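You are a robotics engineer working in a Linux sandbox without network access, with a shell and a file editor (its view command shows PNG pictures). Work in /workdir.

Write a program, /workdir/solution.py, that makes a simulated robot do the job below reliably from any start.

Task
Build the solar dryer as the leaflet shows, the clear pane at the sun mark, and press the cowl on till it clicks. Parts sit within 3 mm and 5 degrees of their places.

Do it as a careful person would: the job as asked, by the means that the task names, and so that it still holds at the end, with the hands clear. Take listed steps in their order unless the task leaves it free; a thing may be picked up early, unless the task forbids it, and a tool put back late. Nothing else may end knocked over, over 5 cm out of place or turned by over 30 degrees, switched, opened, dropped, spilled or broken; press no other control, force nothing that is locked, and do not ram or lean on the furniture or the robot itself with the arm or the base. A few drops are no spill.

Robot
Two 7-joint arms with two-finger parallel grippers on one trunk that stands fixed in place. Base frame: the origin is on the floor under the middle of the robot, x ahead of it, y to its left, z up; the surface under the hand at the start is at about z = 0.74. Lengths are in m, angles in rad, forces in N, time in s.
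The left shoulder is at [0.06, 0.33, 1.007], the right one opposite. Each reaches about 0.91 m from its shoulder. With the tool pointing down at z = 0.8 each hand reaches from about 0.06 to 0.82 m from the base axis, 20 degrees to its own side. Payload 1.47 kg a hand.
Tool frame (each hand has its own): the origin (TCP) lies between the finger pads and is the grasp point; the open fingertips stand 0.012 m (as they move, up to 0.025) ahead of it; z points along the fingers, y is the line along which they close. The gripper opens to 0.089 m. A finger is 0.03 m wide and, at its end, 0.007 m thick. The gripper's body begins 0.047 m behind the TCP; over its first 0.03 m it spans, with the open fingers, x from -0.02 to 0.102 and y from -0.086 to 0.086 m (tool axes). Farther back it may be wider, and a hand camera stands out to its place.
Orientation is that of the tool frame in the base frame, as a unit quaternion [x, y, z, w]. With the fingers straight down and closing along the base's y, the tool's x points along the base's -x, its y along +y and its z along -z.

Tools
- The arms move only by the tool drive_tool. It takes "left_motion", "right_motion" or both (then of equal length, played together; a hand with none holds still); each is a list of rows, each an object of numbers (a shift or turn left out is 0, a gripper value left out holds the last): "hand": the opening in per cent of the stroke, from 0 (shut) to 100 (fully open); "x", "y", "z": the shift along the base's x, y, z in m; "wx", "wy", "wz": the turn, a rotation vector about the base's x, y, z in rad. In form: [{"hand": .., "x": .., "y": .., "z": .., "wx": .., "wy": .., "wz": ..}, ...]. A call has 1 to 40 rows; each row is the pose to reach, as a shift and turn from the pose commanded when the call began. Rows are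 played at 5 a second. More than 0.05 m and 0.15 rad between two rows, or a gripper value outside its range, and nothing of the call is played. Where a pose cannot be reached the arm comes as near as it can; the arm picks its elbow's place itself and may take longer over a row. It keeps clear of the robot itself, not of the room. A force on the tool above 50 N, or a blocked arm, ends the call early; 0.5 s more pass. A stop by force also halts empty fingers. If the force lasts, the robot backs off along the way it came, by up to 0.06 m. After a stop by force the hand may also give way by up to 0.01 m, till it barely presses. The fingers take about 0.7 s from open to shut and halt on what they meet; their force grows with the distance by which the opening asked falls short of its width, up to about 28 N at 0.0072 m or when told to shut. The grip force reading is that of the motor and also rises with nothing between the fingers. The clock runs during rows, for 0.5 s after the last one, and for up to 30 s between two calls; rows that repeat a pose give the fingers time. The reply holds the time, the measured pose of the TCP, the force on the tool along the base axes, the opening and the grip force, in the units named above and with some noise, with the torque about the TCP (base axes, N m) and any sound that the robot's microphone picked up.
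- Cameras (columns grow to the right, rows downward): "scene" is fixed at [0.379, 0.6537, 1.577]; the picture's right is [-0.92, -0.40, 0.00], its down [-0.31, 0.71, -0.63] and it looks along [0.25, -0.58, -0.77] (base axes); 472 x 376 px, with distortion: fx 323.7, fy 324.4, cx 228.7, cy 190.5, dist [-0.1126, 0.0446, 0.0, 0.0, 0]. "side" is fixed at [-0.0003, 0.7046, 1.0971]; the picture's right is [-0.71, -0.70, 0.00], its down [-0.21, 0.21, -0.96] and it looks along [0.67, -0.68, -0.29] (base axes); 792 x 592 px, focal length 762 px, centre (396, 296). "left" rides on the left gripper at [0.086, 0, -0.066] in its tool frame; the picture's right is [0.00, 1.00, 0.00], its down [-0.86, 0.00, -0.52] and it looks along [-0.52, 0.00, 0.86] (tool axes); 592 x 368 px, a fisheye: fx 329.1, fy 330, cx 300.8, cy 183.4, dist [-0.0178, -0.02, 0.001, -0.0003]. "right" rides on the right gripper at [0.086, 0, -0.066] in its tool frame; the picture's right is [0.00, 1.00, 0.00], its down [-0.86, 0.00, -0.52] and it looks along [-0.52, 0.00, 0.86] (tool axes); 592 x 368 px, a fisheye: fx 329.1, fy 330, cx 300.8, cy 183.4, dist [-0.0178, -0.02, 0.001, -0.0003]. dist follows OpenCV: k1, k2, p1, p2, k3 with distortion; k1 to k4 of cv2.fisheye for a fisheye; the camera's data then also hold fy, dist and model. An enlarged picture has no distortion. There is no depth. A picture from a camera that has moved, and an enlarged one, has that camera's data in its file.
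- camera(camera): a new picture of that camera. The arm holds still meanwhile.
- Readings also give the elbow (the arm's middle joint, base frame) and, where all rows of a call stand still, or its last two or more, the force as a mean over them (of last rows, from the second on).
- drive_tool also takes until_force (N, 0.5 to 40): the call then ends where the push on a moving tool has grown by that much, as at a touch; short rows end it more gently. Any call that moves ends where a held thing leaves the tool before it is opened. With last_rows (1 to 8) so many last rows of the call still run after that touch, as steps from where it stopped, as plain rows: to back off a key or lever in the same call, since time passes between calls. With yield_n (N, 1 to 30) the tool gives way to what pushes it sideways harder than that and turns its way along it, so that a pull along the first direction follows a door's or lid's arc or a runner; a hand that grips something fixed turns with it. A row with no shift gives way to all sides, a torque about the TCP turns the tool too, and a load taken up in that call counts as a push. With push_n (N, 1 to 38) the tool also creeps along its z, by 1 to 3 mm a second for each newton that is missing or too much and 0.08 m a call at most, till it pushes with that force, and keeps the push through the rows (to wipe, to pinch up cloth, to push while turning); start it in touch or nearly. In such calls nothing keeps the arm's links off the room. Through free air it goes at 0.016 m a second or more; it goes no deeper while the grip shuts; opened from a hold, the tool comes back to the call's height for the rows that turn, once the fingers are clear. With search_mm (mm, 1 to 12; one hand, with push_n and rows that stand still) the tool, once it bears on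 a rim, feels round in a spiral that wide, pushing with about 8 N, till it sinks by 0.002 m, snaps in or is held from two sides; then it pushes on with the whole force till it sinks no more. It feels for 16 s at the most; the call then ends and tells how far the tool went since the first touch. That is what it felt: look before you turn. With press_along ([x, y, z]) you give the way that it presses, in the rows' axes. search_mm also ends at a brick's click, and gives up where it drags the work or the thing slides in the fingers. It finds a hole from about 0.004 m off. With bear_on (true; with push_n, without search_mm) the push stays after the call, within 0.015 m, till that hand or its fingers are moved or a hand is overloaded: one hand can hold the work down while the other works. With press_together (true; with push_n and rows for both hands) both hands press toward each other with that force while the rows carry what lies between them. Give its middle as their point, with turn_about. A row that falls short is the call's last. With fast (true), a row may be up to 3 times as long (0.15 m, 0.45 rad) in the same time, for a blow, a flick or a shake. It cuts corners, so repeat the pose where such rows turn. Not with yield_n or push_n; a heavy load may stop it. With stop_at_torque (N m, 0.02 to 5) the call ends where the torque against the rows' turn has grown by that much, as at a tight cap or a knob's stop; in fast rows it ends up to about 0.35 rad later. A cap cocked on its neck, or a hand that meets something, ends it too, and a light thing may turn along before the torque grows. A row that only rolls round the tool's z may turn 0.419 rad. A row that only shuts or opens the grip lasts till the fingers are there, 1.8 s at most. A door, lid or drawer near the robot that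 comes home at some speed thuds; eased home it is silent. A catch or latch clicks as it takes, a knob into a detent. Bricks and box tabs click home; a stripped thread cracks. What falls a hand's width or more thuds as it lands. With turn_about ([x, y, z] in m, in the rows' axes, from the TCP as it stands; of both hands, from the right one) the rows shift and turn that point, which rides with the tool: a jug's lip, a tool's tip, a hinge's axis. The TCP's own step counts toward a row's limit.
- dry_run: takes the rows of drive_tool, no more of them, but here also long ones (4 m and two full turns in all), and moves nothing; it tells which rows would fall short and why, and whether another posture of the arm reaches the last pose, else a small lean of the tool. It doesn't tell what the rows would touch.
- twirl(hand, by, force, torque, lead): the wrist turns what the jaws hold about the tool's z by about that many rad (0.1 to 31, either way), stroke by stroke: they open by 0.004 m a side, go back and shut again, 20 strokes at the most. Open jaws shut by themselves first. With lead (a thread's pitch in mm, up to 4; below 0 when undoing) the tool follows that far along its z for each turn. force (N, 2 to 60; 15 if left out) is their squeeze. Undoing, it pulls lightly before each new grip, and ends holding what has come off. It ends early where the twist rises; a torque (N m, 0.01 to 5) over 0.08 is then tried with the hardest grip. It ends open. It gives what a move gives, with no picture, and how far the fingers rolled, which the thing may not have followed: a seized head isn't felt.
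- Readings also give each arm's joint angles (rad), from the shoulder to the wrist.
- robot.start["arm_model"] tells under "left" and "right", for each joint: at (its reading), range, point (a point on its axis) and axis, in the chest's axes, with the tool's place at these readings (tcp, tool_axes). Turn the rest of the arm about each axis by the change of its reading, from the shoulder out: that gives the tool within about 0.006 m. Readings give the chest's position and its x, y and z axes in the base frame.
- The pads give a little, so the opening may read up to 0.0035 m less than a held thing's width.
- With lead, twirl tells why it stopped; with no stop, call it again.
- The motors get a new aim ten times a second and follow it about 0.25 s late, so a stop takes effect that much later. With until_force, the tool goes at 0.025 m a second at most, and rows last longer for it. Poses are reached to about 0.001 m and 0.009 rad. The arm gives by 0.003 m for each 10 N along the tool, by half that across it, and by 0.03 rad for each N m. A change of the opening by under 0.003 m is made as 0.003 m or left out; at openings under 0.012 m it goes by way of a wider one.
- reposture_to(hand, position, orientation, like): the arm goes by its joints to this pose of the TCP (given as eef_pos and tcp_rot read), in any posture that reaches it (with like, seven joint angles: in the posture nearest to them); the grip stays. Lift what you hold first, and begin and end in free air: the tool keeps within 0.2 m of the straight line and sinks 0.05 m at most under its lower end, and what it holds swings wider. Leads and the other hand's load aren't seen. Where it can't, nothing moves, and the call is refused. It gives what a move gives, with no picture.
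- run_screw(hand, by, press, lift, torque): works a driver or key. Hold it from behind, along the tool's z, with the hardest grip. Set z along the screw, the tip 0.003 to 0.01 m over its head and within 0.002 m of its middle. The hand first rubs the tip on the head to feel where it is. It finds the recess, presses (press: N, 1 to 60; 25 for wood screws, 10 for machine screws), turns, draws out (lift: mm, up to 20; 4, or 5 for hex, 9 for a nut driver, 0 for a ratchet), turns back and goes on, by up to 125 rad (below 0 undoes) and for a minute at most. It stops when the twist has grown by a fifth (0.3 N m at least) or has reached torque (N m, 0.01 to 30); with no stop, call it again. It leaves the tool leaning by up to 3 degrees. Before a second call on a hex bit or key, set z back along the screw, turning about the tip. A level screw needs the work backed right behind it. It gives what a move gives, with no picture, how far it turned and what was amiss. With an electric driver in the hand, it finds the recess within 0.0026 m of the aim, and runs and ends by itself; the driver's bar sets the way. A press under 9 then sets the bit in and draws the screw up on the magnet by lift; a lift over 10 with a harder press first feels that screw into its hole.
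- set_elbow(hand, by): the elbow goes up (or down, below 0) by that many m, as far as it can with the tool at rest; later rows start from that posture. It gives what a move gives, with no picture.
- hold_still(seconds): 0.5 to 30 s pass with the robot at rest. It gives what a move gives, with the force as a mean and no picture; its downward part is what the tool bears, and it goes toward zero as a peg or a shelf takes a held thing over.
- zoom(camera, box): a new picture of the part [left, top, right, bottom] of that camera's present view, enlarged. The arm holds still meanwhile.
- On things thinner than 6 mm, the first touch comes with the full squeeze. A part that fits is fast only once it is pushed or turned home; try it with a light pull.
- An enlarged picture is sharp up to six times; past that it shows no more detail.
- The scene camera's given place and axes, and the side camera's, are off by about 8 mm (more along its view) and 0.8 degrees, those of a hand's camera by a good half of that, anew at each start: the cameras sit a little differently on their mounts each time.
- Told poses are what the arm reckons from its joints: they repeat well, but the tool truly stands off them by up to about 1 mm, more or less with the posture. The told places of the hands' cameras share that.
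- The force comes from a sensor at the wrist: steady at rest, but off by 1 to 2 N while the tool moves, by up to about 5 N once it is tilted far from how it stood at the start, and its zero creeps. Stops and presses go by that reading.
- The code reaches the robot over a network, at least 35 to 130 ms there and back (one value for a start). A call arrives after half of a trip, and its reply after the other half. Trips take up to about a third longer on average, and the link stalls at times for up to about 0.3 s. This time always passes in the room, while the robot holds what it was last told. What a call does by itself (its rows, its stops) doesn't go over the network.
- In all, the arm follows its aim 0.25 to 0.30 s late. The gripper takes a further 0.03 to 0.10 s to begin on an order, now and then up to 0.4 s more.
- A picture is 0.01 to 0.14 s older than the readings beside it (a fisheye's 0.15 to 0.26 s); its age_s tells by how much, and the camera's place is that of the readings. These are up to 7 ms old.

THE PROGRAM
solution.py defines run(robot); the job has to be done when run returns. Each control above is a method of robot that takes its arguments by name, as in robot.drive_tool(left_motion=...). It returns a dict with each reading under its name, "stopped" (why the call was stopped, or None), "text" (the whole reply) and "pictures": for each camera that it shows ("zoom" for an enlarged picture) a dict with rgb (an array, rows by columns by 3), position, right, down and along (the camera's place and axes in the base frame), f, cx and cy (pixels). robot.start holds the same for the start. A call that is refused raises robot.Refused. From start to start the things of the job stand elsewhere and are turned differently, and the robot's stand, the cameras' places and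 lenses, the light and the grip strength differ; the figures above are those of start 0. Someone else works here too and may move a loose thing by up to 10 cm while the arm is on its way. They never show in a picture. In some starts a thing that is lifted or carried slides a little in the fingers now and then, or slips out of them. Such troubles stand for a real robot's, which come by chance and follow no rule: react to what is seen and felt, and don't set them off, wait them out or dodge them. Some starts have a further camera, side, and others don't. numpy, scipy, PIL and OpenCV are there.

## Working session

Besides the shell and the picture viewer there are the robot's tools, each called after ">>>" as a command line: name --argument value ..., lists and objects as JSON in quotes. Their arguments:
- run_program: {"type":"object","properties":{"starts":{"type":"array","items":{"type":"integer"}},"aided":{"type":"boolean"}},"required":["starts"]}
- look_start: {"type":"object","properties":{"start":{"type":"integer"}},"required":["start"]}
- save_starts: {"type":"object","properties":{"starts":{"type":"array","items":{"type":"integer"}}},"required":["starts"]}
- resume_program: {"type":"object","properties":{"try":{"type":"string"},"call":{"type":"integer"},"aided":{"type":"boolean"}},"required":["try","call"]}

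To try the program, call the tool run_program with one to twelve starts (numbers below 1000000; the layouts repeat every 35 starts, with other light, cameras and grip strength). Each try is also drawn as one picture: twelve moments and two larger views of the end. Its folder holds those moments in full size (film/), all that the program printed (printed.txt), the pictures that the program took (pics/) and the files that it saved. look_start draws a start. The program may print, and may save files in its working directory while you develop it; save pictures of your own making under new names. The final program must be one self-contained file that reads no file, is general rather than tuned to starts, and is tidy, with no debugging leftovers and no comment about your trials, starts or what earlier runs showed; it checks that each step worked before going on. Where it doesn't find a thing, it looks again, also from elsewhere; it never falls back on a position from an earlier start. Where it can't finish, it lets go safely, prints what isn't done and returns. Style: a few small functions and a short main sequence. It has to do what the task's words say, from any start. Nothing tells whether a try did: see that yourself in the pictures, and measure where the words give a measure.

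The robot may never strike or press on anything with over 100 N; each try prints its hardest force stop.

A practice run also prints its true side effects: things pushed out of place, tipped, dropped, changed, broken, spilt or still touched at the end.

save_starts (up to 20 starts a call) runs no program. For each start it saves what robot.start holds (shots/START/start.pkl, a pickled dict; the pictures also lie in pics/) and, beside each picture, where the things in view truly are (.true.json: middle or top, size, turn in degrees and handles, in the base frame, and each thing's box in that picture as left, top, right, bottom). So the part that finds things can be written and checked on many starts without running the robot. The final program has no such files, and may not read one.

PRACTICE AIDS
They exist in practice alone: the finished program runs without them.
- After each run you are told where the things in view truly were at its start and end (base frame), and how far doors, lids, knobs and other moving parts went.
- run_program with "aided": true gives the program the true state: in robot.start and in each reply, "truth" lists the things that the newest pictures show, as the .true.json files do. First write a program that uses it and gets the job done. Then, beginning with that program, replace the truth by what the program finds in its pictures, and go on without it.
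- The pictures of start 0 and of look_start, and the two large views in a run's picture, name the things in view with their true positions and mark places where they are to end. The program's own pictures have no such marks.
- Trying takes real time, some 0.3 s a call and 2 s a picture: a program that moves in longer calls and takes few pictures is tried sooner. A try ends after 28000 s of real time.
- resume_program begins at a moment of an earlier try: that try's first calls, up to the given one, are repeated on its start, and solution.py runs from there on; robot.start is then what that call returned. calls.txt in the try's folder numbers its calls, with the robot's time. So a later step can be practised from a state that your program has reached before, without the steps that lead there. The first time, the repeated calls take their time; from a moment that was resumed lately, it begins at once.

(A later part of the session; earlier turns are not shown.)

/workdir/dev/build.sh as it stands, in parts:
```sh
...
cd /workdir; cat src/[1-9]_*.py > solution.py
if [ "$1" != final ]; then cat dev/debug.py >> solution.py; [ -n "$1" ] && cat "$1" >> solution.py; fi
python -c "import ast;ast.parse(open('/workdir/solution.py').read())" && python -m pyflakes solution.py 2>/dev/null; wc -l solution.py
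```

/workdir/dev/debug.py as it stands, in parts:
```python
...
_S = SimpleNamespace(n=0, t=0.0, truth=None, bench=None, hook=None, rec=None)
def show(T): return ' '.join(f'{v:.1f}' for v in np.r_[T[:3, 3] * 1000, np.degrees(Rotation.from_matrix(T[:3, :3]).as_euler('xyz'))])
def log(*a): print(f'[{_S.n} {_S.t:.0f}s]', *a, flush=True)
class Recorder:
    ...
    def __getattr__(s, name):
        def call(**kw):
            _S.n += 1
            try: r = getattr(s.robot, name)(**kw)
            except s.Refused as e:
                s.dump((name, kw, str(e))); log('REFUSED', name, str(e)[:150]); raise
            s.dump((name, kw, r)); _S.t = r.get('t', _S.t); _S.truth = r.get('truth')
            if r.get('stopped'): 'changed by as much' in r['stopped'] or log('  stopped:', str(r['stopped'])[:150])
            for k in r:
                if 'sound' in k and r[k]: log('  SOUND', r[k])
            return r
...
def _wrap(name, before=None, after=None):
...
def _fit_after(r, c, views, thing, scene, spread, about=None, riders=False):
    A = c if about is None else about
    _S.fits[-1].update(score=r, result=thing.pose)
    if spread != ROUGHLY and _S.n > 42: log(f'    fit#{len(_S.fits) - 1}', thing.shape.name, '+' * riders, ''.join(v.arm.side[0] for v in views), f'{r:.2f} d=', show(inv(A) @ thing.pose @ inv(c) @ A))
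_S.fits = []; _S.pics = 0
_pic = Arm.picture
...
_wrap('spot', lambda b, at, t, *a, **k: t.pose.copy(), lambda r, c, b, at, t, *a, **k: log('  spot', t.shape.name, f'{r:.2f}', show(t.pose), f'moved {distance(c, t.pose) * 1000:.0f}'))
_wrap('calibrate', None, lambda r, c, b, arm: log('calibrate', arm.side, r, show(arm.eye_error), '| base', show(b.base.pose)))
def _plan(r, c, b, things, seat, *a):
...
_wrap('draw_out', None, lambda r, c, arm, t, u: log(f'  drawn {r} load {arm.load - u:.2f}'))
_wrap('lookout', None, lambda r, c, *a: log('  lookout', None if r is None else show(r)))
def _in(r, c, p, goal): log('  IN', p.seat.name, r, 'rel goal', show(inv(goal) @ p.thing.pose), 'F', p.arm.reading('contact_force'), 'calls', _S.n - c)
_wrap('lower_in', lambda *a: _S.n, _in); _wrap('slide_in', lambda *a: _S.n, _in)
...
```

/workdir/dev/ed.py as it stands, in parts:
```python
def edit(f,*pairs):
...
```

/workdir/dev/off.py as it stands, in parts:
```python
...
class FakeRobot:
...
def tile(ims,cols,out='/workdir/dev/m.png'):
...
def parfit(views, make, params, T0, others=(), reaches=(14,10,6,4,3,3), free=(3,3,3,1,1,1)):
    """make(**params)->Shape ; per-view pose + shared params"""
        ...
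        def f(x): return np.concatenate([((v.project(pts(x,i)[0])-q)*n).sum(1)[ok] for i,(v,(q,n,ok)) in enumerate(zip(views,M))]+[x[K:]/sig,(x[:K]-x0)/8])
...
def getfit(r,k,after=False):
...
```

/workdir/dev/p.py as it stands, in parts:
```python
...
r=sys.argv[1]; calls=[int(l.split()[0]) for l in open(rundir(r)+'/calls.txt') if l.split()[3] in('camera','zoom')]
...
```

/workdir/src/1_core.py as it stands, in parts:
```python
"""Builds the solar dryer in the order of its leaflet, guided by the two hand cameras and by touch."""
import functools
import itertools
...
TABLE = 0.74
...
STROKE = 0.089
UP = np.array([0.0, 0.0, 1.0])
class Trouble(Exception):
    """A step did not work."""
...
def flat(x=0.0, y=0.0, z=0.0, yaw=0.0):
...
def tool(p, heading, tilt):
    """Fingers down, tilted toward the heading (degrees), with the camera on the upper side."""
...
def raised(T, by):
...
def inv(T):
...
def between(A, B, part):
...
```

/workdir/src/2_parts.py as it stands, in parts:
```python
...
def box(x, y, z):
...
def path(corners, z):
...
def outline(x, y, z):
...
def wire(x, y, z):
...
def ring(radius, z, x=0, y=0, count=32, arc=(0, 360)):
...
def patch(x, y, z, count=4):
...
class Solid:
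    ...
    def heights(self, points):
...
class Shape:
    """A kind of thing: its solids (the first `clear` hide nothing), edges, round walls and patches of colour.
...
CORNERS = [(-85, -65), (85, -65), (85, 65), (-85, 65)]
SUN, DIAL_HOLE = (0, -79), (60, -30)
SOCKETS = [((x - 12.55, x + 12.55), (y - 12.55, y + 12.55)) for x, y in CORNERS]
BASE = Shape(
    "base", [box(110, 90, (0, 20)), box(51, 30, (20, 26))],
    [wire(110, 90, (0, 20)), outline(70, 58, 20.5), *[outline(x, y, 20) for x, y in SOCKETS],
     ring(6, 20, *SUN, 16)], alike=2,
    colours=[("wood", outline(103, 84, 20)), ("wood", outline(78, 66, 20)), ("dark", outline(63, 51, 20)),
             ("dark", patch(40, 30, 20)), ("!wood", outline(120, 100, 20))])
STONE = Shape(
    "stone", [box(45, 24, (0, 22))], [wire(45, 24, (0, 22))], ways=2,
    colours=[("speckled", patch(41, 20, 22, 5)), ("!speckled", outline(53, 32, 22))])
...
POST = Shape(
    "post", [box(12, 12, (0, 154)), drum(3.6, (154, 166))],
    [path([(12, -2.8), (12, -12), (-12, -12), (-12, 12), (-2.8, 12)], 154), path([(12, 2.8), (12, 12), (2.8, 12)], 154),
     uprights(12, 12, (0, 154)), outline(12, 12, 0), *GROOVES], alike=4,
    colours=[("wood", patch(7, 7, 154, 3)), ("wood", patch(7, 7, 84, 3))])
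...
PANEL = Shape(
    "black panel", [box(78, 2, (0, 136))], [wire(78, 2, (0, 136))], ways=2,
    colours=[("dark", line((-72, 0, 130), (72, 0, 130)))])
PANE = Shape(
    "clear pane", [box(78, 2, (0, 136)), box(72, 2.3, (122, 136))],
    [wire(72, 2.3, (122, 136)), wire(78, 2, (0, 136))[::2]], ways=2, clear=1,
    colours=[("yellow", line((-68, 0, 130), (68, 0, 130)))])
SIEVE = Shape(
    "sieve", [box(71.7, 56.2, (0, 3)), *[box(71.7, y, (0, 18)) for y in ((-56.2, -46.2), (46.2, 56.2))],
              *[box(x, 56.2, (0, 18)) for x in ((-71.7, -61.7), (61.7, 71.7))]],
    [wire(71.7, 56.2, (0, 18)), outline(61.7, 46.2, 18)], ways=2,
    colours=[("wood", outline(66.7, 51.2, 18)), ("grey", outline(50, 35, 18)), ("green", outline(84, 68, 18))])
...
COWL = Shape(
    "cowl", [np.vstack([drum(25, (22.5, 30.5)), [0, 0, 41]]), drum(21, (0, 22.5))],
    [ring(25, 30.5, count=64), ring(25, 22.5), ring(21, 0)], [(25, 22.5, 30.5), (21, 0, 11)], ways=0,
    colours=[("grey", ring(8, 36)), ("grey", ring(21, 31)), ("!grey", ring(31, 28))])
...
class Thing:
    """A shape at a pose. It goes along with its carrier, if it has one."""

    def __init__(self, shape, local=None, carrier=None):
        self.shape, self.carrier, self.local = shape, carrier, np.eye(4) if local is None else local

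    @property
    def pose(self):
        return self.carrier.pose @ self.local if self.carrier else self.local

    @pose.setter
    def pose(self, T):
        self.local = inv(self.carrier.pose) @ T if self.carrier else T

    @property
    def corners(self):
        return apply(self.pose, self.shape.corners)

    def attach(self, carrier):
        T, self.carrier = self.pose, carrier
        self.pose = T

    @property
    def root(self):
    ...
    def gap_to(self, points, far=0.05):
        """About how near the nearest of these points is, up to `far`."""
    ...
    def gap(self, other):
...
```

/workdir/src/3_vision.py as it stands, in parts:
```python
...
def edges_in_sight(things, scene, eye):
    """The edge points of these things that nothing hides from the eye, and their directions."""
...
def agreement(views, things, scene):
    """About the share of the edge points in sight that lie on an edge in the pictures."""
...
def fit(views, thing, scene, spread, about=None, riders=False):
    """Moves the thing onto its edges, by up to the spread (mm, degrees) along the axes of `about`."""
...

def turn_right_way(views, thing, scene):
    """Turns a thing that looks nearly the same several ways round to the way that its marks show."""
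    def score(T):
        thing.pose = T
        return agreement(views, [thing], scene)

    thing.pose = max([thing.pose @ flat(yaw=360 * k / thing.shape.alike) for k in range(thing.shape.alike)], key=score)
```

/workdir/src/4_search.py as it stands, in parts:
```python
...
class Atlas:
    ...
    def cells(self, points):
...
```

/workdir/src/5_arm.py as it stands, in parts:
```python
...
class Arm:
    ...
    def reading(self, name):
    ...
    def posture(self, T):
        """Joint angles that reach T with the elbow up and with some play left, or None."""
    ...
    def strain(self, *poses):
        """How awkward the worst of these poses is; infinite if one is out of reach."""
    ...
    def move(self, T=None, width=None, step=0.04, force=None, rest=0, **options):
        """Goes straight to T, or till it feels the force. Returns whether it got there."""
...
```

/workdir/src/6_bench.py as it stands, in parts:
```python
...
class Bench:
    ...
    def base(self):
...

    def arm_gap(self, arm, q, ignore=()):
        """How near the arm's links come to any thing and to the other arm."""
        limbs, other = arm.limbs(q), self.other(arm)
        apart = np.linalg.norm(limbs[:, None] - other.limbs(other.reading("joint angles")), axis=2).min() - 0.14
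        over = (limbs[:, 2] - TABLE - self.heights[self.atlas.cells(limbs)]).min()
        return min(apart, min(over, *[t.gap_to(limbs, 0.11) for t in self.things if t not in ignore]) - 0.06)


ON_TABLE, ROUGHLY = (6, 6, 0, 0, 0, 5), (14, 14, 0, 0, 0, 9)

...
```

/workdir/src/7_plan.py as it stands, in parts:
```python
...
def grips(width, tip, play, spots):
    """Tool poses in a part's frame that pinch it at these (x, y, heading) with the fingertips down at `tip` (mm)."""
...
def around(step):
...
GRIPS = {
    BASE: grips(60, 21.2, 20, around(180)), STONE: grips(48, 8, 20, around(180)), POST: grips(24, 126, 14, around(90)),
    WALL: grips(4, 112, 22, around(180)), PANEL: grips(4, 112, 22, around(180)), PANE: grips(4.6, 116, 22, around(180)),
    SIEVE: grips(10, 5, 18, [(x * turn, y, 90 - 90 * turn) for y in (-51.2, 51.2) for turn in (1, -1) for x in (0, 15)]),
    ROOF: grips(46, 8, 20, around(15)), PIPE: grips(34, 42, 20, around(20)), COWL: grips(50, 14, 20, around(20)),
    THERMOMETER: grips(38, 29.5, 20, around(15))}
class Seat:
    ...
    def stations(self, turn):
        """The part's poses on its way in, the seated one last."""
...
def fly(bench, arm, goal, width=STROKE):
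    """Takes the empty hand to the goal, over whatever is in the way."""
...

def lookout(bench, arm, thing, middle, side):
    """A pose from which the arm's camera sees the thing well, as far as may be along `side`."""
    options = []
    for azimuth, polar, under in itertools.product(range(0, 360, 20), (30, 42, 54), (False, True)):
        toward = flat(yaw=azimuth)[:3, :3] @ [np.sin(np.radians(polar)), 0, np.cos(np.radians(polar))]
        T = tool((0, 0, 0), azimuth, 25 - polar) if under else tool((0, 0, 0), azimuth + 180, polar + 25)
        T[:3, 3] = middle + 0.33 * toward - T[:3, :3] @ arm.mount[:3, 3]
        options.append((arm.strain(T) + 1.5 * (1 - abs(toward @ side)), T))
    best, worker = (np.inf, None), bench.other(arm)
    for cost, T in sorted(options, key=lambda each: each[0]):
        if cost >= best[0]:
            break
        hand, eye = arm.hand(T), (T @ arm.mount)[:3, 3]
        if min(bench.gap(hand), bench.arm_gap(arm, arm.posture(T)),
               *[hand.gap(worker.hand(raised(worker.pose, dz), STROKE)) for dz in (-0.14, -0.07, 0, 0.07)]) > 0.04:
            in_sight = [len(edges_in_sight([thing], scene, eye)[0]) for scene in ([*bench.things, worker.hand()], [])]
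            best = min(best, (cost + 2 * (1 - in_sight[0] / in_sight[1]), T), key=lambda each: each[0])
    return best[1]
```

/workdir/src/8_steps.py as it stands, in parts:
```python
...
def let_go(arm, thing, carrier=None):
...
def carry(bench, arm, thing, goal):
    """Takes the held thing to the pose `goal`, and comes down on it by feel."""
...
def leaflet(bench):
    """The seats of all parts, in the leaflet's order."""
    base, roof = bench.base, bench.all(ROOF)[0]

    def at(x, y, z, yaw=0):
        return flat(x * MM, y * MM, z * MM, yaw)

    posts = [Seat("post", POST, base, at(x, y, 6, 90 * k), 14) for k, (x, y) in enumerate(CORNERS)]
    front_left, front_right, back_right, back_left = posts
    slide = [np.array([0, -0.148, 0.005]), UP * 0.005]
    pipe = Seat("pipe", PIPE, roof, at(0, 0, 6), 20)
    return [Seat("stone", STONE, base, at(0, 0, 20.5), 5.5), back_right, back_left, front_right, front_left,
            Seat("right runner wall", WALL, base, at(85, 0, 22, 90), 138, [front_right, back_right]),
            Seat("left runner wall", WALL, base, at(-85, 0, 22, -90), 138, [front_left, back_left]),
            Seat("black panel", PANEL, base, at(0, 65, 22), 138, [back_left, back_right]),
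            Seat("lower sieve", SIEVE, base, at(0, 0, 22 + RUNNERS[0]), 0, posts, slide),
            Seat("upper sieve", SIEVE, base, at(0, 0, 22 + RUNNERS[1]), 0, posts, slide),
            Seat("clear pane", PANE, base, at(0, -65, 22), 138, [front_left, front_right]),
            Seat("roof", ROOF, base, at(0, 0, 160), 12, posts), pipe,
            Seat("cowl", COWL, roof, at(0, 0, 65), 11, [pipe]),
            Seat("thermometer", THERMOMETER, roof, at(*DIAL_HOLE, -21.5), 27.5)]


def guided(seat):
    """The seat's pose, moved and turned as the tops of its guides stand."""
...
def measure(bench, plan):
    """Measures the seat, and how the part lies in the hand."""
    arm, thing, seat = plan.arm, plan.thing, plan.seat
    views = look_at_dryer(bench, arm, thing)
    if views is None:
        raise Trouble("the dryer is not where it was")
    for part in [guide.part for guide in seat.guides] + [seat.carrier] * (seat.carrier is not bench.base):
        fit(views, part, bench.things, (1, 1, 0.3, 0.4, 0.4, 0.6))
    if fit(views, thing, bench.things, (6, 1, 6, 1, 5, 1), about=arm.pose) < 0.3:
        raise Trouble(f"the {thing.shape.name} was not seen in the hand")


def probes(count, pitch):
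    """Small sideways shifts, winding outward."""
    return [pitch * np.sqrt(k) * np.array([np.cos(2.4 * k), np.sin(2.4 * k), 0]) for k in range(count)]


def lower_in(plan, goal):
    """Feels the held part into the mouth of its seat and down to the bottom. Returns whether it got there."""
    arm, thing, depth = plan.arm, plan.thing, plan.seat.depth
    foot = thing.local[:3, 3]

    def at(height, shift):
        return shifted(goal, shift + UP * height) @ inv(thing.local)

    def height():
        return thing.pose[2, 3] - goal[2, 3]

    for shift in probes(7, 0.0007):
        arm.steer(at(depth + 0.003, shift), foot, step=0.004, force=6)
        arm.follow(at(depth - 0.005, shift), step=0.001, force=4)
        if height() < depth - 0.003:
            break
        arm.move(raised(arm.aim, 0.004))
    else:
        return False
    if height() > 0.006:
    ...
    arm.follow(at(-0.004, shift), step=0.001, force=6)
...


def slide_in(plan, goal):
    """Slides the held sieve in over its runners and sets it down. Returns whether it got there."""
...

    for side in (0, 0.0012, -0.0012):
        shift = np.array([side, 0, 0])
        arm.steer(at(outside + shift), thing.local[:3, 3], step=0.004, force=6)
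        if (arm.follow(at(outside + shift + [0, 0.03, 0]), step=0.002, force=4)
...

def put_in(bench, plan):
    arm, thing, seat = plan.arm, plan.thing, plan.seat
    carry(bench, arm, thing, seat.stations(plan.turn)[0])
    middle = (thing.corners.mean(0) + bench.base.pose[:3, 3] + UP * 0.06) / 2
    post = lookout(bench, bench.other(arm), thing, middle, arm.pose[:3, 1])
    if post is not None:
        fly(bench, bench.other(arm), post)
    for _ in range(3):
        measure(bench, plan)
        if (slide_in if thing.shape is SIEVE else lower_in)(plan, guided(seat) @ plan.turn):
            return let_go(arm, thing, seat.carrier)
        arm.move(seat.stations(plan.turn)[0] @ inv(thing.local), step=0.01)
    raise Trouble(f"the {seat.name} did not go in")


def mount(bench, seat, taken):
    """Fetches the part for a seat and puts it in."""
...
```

```bash
cd /workdir && python - <<'E'
exec(open('/workdir/dev/off.py').read())
ks=[4,8,10,12,16,20]
F=[getfit('013_start4',k,True) for k in ks]
views=[f.views[0] for f in F]
def make(lo,hx,hy,pz,px,py,fz,fx,fy,ix,iy,s):
    import builtins
    g=globals(); old=g['line']; g['line']=fixed_line
    S=Shape('b',[box(110,90,(lo,20))],[outline(hx,hy,20),outline(hx,hy,lo),outline(px,py,pz),outline(fx,fy,fz),outline(ix,iy,fz),*[outline((x-s,x+s),(y-s,y+s),20) for x,y in CORNERS]])
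    g['line']=old; return S
ims=parfit(views,make,dict(lo=-1,hx=110,hy=90,pz=20.5,px=70,py=58,fz=25,fx=51,fy=30,ix=47,iy=26,s=12.55),[f.thing.pose for f in F],reaches=(5,4,3,3),free=(1,1,1,.3,.3,.3))
tile([ims[0],ims[1],ims[3]],3)
E
```

```text
{'lo': -1.0, 'hx': 109.99, 'hy': 89.91, 'pz': 20.59, 'px': 69.92, 'py': 57.91, 'fz': 24.02, 'fx': 50.78, 'fy': 29.54, 'ix': 46.3, 'iy': 25.42, 's': 12.51} med 0.07 inl 1.0
    [ 0.03  0.04  0.13 -0.05  0.01  0.  ]
    [ 0.04  0.01  0.14 -0.02  0.01  0.  ]
    [ 0.01 -0.01  0.17  0.    0.06 -0.  ]
    [ 0.01  0.02  0.19  0.01  0.05 -0.  ]
    [-0.   -0.03  0.16  0.03 -0.05 -0.01]
    [-0.03 -0.02  0.2   0.03 -0.04 -0.  ]
```

View /workdir/dev/m.png

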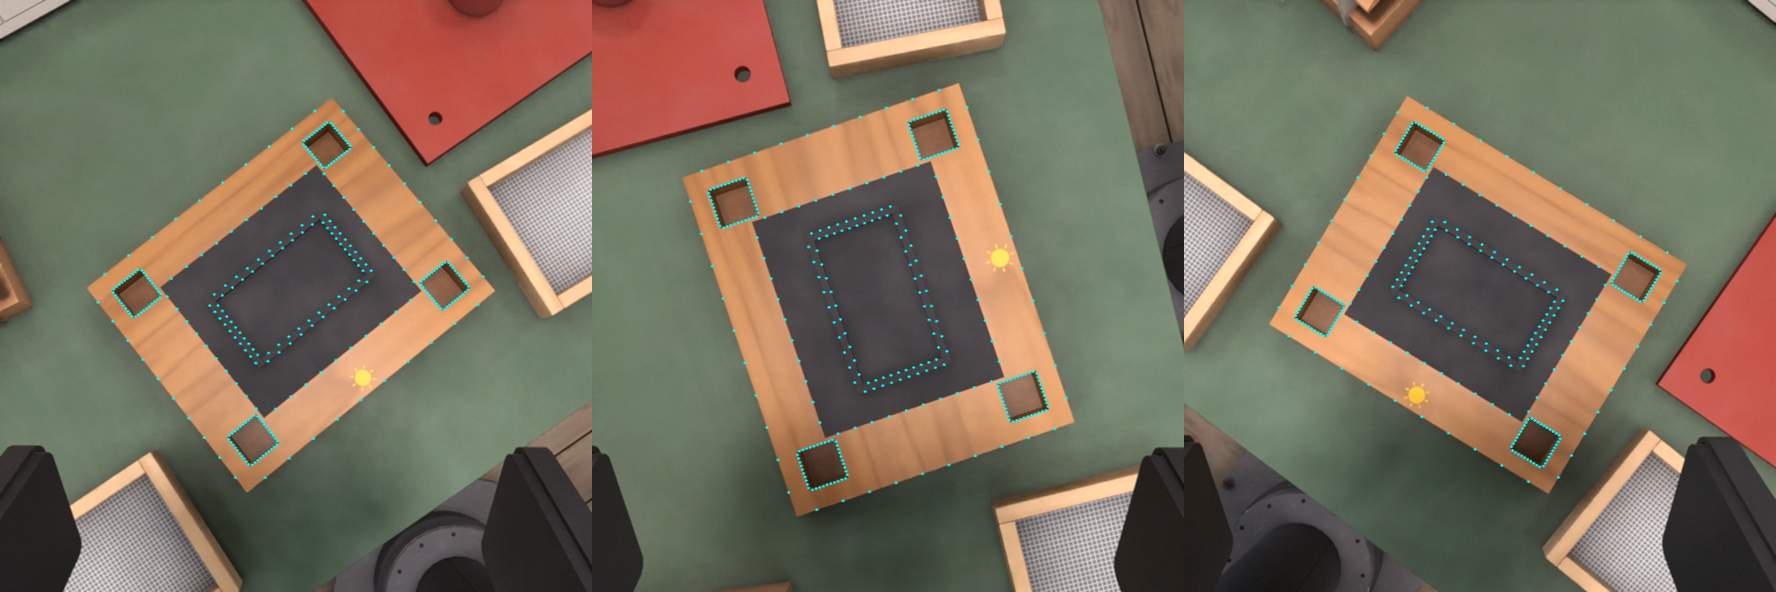

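```bash
cd /workdir
python - <<'E'
import sys; sys.path.insert(0,'dev'); from ed import *
between('2_parts.py','BASE = Shape(','STONE = ','''BASE = Shape(
    "base", [box(110, 90, (0, 22)), box(51, 29.6, (22, 26))],
    [wire(110, 90, (0, 22)), outline(70, 58, 22.6), *[outline(x, y, 22) for x, y in SOCKETS],
     ring(6, 22, *SUN, 16)], alike=2,
    colours=[("wood", outline(103, 84, 22)), ("wood", outline(78, 66, 22)), ("dark", outline(63, 51, 22)),
             ("dark", patch(40, 30, 22)), ("!wood", outline(120, 100, 22))])
''')
edit('7_plan.py','BASE: grips(60, 21.2, 20, around(180)), STONE: grips(48, 8, 20, around(180)), POST: grips(24, 126, 14, around(90)),',
'BASE: grips(59.2, 22.6, 20, around(180)), STONE: grips(48, 6, 20, around(180)), POST: grips(24, 116, 14, around(90)),',
'WALL: grips(4, 112, 22, around(180)), PANEL: grips(4, 112, 22, around(180)), PANE: grips(4.6, 116, 22, around(180)),',
'WALL: grips(4, 104, 22, around(180)), PANEL: grips(4, 104, 22, around(180)), PANE: grips(4.6, 110, 22, around(180)),',
'PIPE: grips(34, 42, 20, around(20)), COWL: grips(50, 14, 20, around(20))','PIPE: grips(34, 32, 20, around(20)), COWL: grips(50, 10, 20, around(20))')
between('7_plan.py','def lookout(',None,'''def lookouts(bench, plan):
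    """Poses, the best first, from which the idle hand sees the held part at its seat and is not in the way."""
    worker, thing, arm = plan.arm, plan.thing, bench.other(plan.arm)
    way = [T @ inv(thing.local) for T in plan.seat.stations(plan.turn)]
    way = [between(a, b, part) for a, b in zip(way, [*way[1:], raised(way[-1], 0.12)]) for part in (0, 0.5, 1)]
    hands = [worker.hand(T, STROKE) for T in way]
    limbs = np.vstack([worker.limbs(q) for q in [worker.joints, *map(worker.posture, way)] if q is not None])
    middle, options = (thing.corners.mean(0) + bench.base.pose[:3, 3] + UP * 0.06) / 2, []
    for azimuth, polar, under in itertools.product(range(0, 360, 20), (30, 42, 54), (False, True)):
        toward = flat(yaw=azimuth)[:3, :3] @ [np.sin(np.radians(polar)), 0, np.cos(np.radians(polar))]
        T = tool((0, 0, 0), azimuth, 25 - polar) if under else tool((0, 0, 0), azimuth + 180, polar + 25)
        T[:3, 3] = middle + 0.34 * toward - T[:3, :3] @ arm.mount[:3, 3]
        cost, hand, q = arm.strain(T) + 1.5 * (1 - abs(toward @ worker.pose[:3, 1])), arm.hand(T), arm.posture(T)
        if cost < 3 and min(bench.arm_gap(arm, q, limbs), bench.gap(hand), *map(hand.gap, hands)) > 0.04:
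            in_sight = [len(edges_in_sight([thing], scene, (T @ arm.mount)[:3, 3])[0])
                        for scene in ([*bench.things, worker.hand()], [])]
            options.append((cost + 2 * (1 - in_sight[0] / in_sight[1]), T))
    return [T for _, T in sorted(options, key=lambda each: each[0])]
''')
between('6_bench.py','    def arm_gap(','ON_TABLE,','''    def arm_gap(self, arm, q, others=None):
        """How near the arm's links come to any thing and to the other arm's links."""
        limbs, other = arm.limbs(q), self.other(arm)
        others = other.limbs(other.joints) if others is None else others
        over = (limbs[:, 2] - TABLE - self.heights[self.atlas.cells(limbs)]).min()
        return min(np.linalg.norm(limbs[:, None] - others, axis=2).min() - 0.14,
                   min(over, *[thing.gap_to(limbs, 0.11) for thing in self.things]) - 0.06)


''')
edit('5_arm.py','''    @property
    def load(self):
        return -self.reading("contact_force")[2]

''','','''    @property
    def root(self):''','''    @property
    def joints(self):
        return self.reading("joint angles")

    @property
    def load(self):
        return -self.reading("contact_force")[2]

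    @property
    def root(self):''')
between('3_vision.py','def turn_right_way(',None,'''def likeliest(thing, poses, score):
    """Tries the thing at each pose, and leaves it as it was when the score was highest. Returns that score."""
    tried = []
    for T in poses:
        thing.pose = T
        tried.append((score(), thing.pose))
    best, thing.pose = max(tried, key=lambda each: each[0])
    return best


def turn_right_way(views, thing, scene):
    """Turns a thing that looks nearly the same several ways round to the way that its marks show."""
    poses = [thing.pose @ flat(yaw=360 * k / thing.shape.alike) for k in range(thing.shape.alike)]
    return likeliest(thing, poses, lambda: agreement(views, [thing], scene))
''')
edit('8_steps.py','at(x, y, 6, 90 * k), 14)','at(x, y, 8, 90 * k), 14)','at(0, 0, 20.5), 5.5)','at(0, 0, 22.3), 4)','at(0, 0, 160), 12','at(0, 0, 162), 12',
'at(85, 0, 22, 90), 138','at(85, 0, 22, 90), 140','at(-85, 0, 22, -90), 138','at(-85, 0, 22, -90), 140','at(0, 65, 22), 138','at(0, 65, 22), 140','at(0, -65, 22), 138','at(0, -65, 22), 140',
'''    if fit(views, thing, bench.things, (6, 1, 6, 1, 5, 1), about=arm.pose) < 0.3:''',
'''    slid = [raised(thing.pose, -by) for by in (0, 0.008, 0.016, 0.024)]
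    if likeliest(thing, slid, lambda: fit(views, thing, bench.things, (6, 1, 6, 1, 5, 1), about=arm.pose)) < 0.3:''',
'def lower_in(plan, goal):','def lower_in(plan, goal, shifts):','for shift in probes(7, 0.0007):','for shift in shifts:',
'def slide_in(plan, goal):','def slide_in(plan, goal, shifts):','''    for side in (0, 0.0012, -0.0012):
        shift = np.array([side, 0, 0])
''','''    for shift in shifts * [1, 0, 0]:
''',
'''    return [pitch * np.sqrt(k) * np.array([np.cos(2.4 * k), np.sin(2.4 * k), 0]) for k in range(count)]''',
'''    return np.array([pitch * np.sqrt(k) * np.array([np.cos(2.4 * k), np.sin(2.4 * k), 0]) for k in range(count)])''')
between('8_steps.py','def put_in(','def mount','''def put_in(bench, plan):
    arm, thing, seat = plan.arm, plan.thing, plan.seat
    carry(bench, arm, thing, seat.stations(plan.turn)[0])
    for T in lookouts(bench, plan)[:3]:
        with contextlib.suppress(Trouble):
            fly(bench, bench.other(arm), T)
            break
    for count in (1, 3, 7, 7):
        measure(bench, plan)
        if (slide_in if thing.shape is SIEVE else lower_in)(plan, guided(seat) @ plan.turn, probes(count, 0.0007)):
            return let_go(arm, thing, seat.carrier)
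        arm.move(seat.stations(plan.turn)[0] @ inv(thing.local), step=0.01)
    raise Trouble(f"the {seat.name} did not go in")


''')
edit('1_core.py','import functools','import contextlib\nimport functools')
edit('dev/debug.py',"_wrap('lookout', None, lambda r, c, *a: log('  lookout', None if r is None else show(r)))","_wrap('lookouts', None, lambda r, c, *a: log('  lookout', len(r), r and show(r[0])))",
"def _in(r, c, p, goal):","def _in(r, c, p, goal, *a):","            for k in r:\n","""            for l in r['text'].split('\\n'):
                if not _re.match(r'(t|left_|right_|chest|left joints|right joints|stopped in row)', l) and name not in ('camera', 'zoom'): log('  TEXT', l[:170])
            for k in r:
""")
edit('dev/debug.py',"    if spread != ROUGHLY and _S.n > 42:","    if spread != ROUGHLY and _S.n > 42 and not _S.quiet:","_S.fits = []; ","_S.fits = []; _S.quiet = False; ",
"_wrap('calibrate'","""def _lk(r, c, thing, poses, score):
    _S.quiet = False
    if len(_S.fits) > c[0]: log(f'    fit#{c[0]}.. best', thing.shape.name, f'{r:.2f} d=', show(inv(c[1]) @ thing.pose))
def _lk0(thing, poses, score): _S.quiet = True; return len(_S.fits), thing.pose.copy()
_wrap('likeliest', _lk0, _lk)
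_wrap('calibrate'""")
E
dev/build.sh
```

```text
1524 solution.py
```

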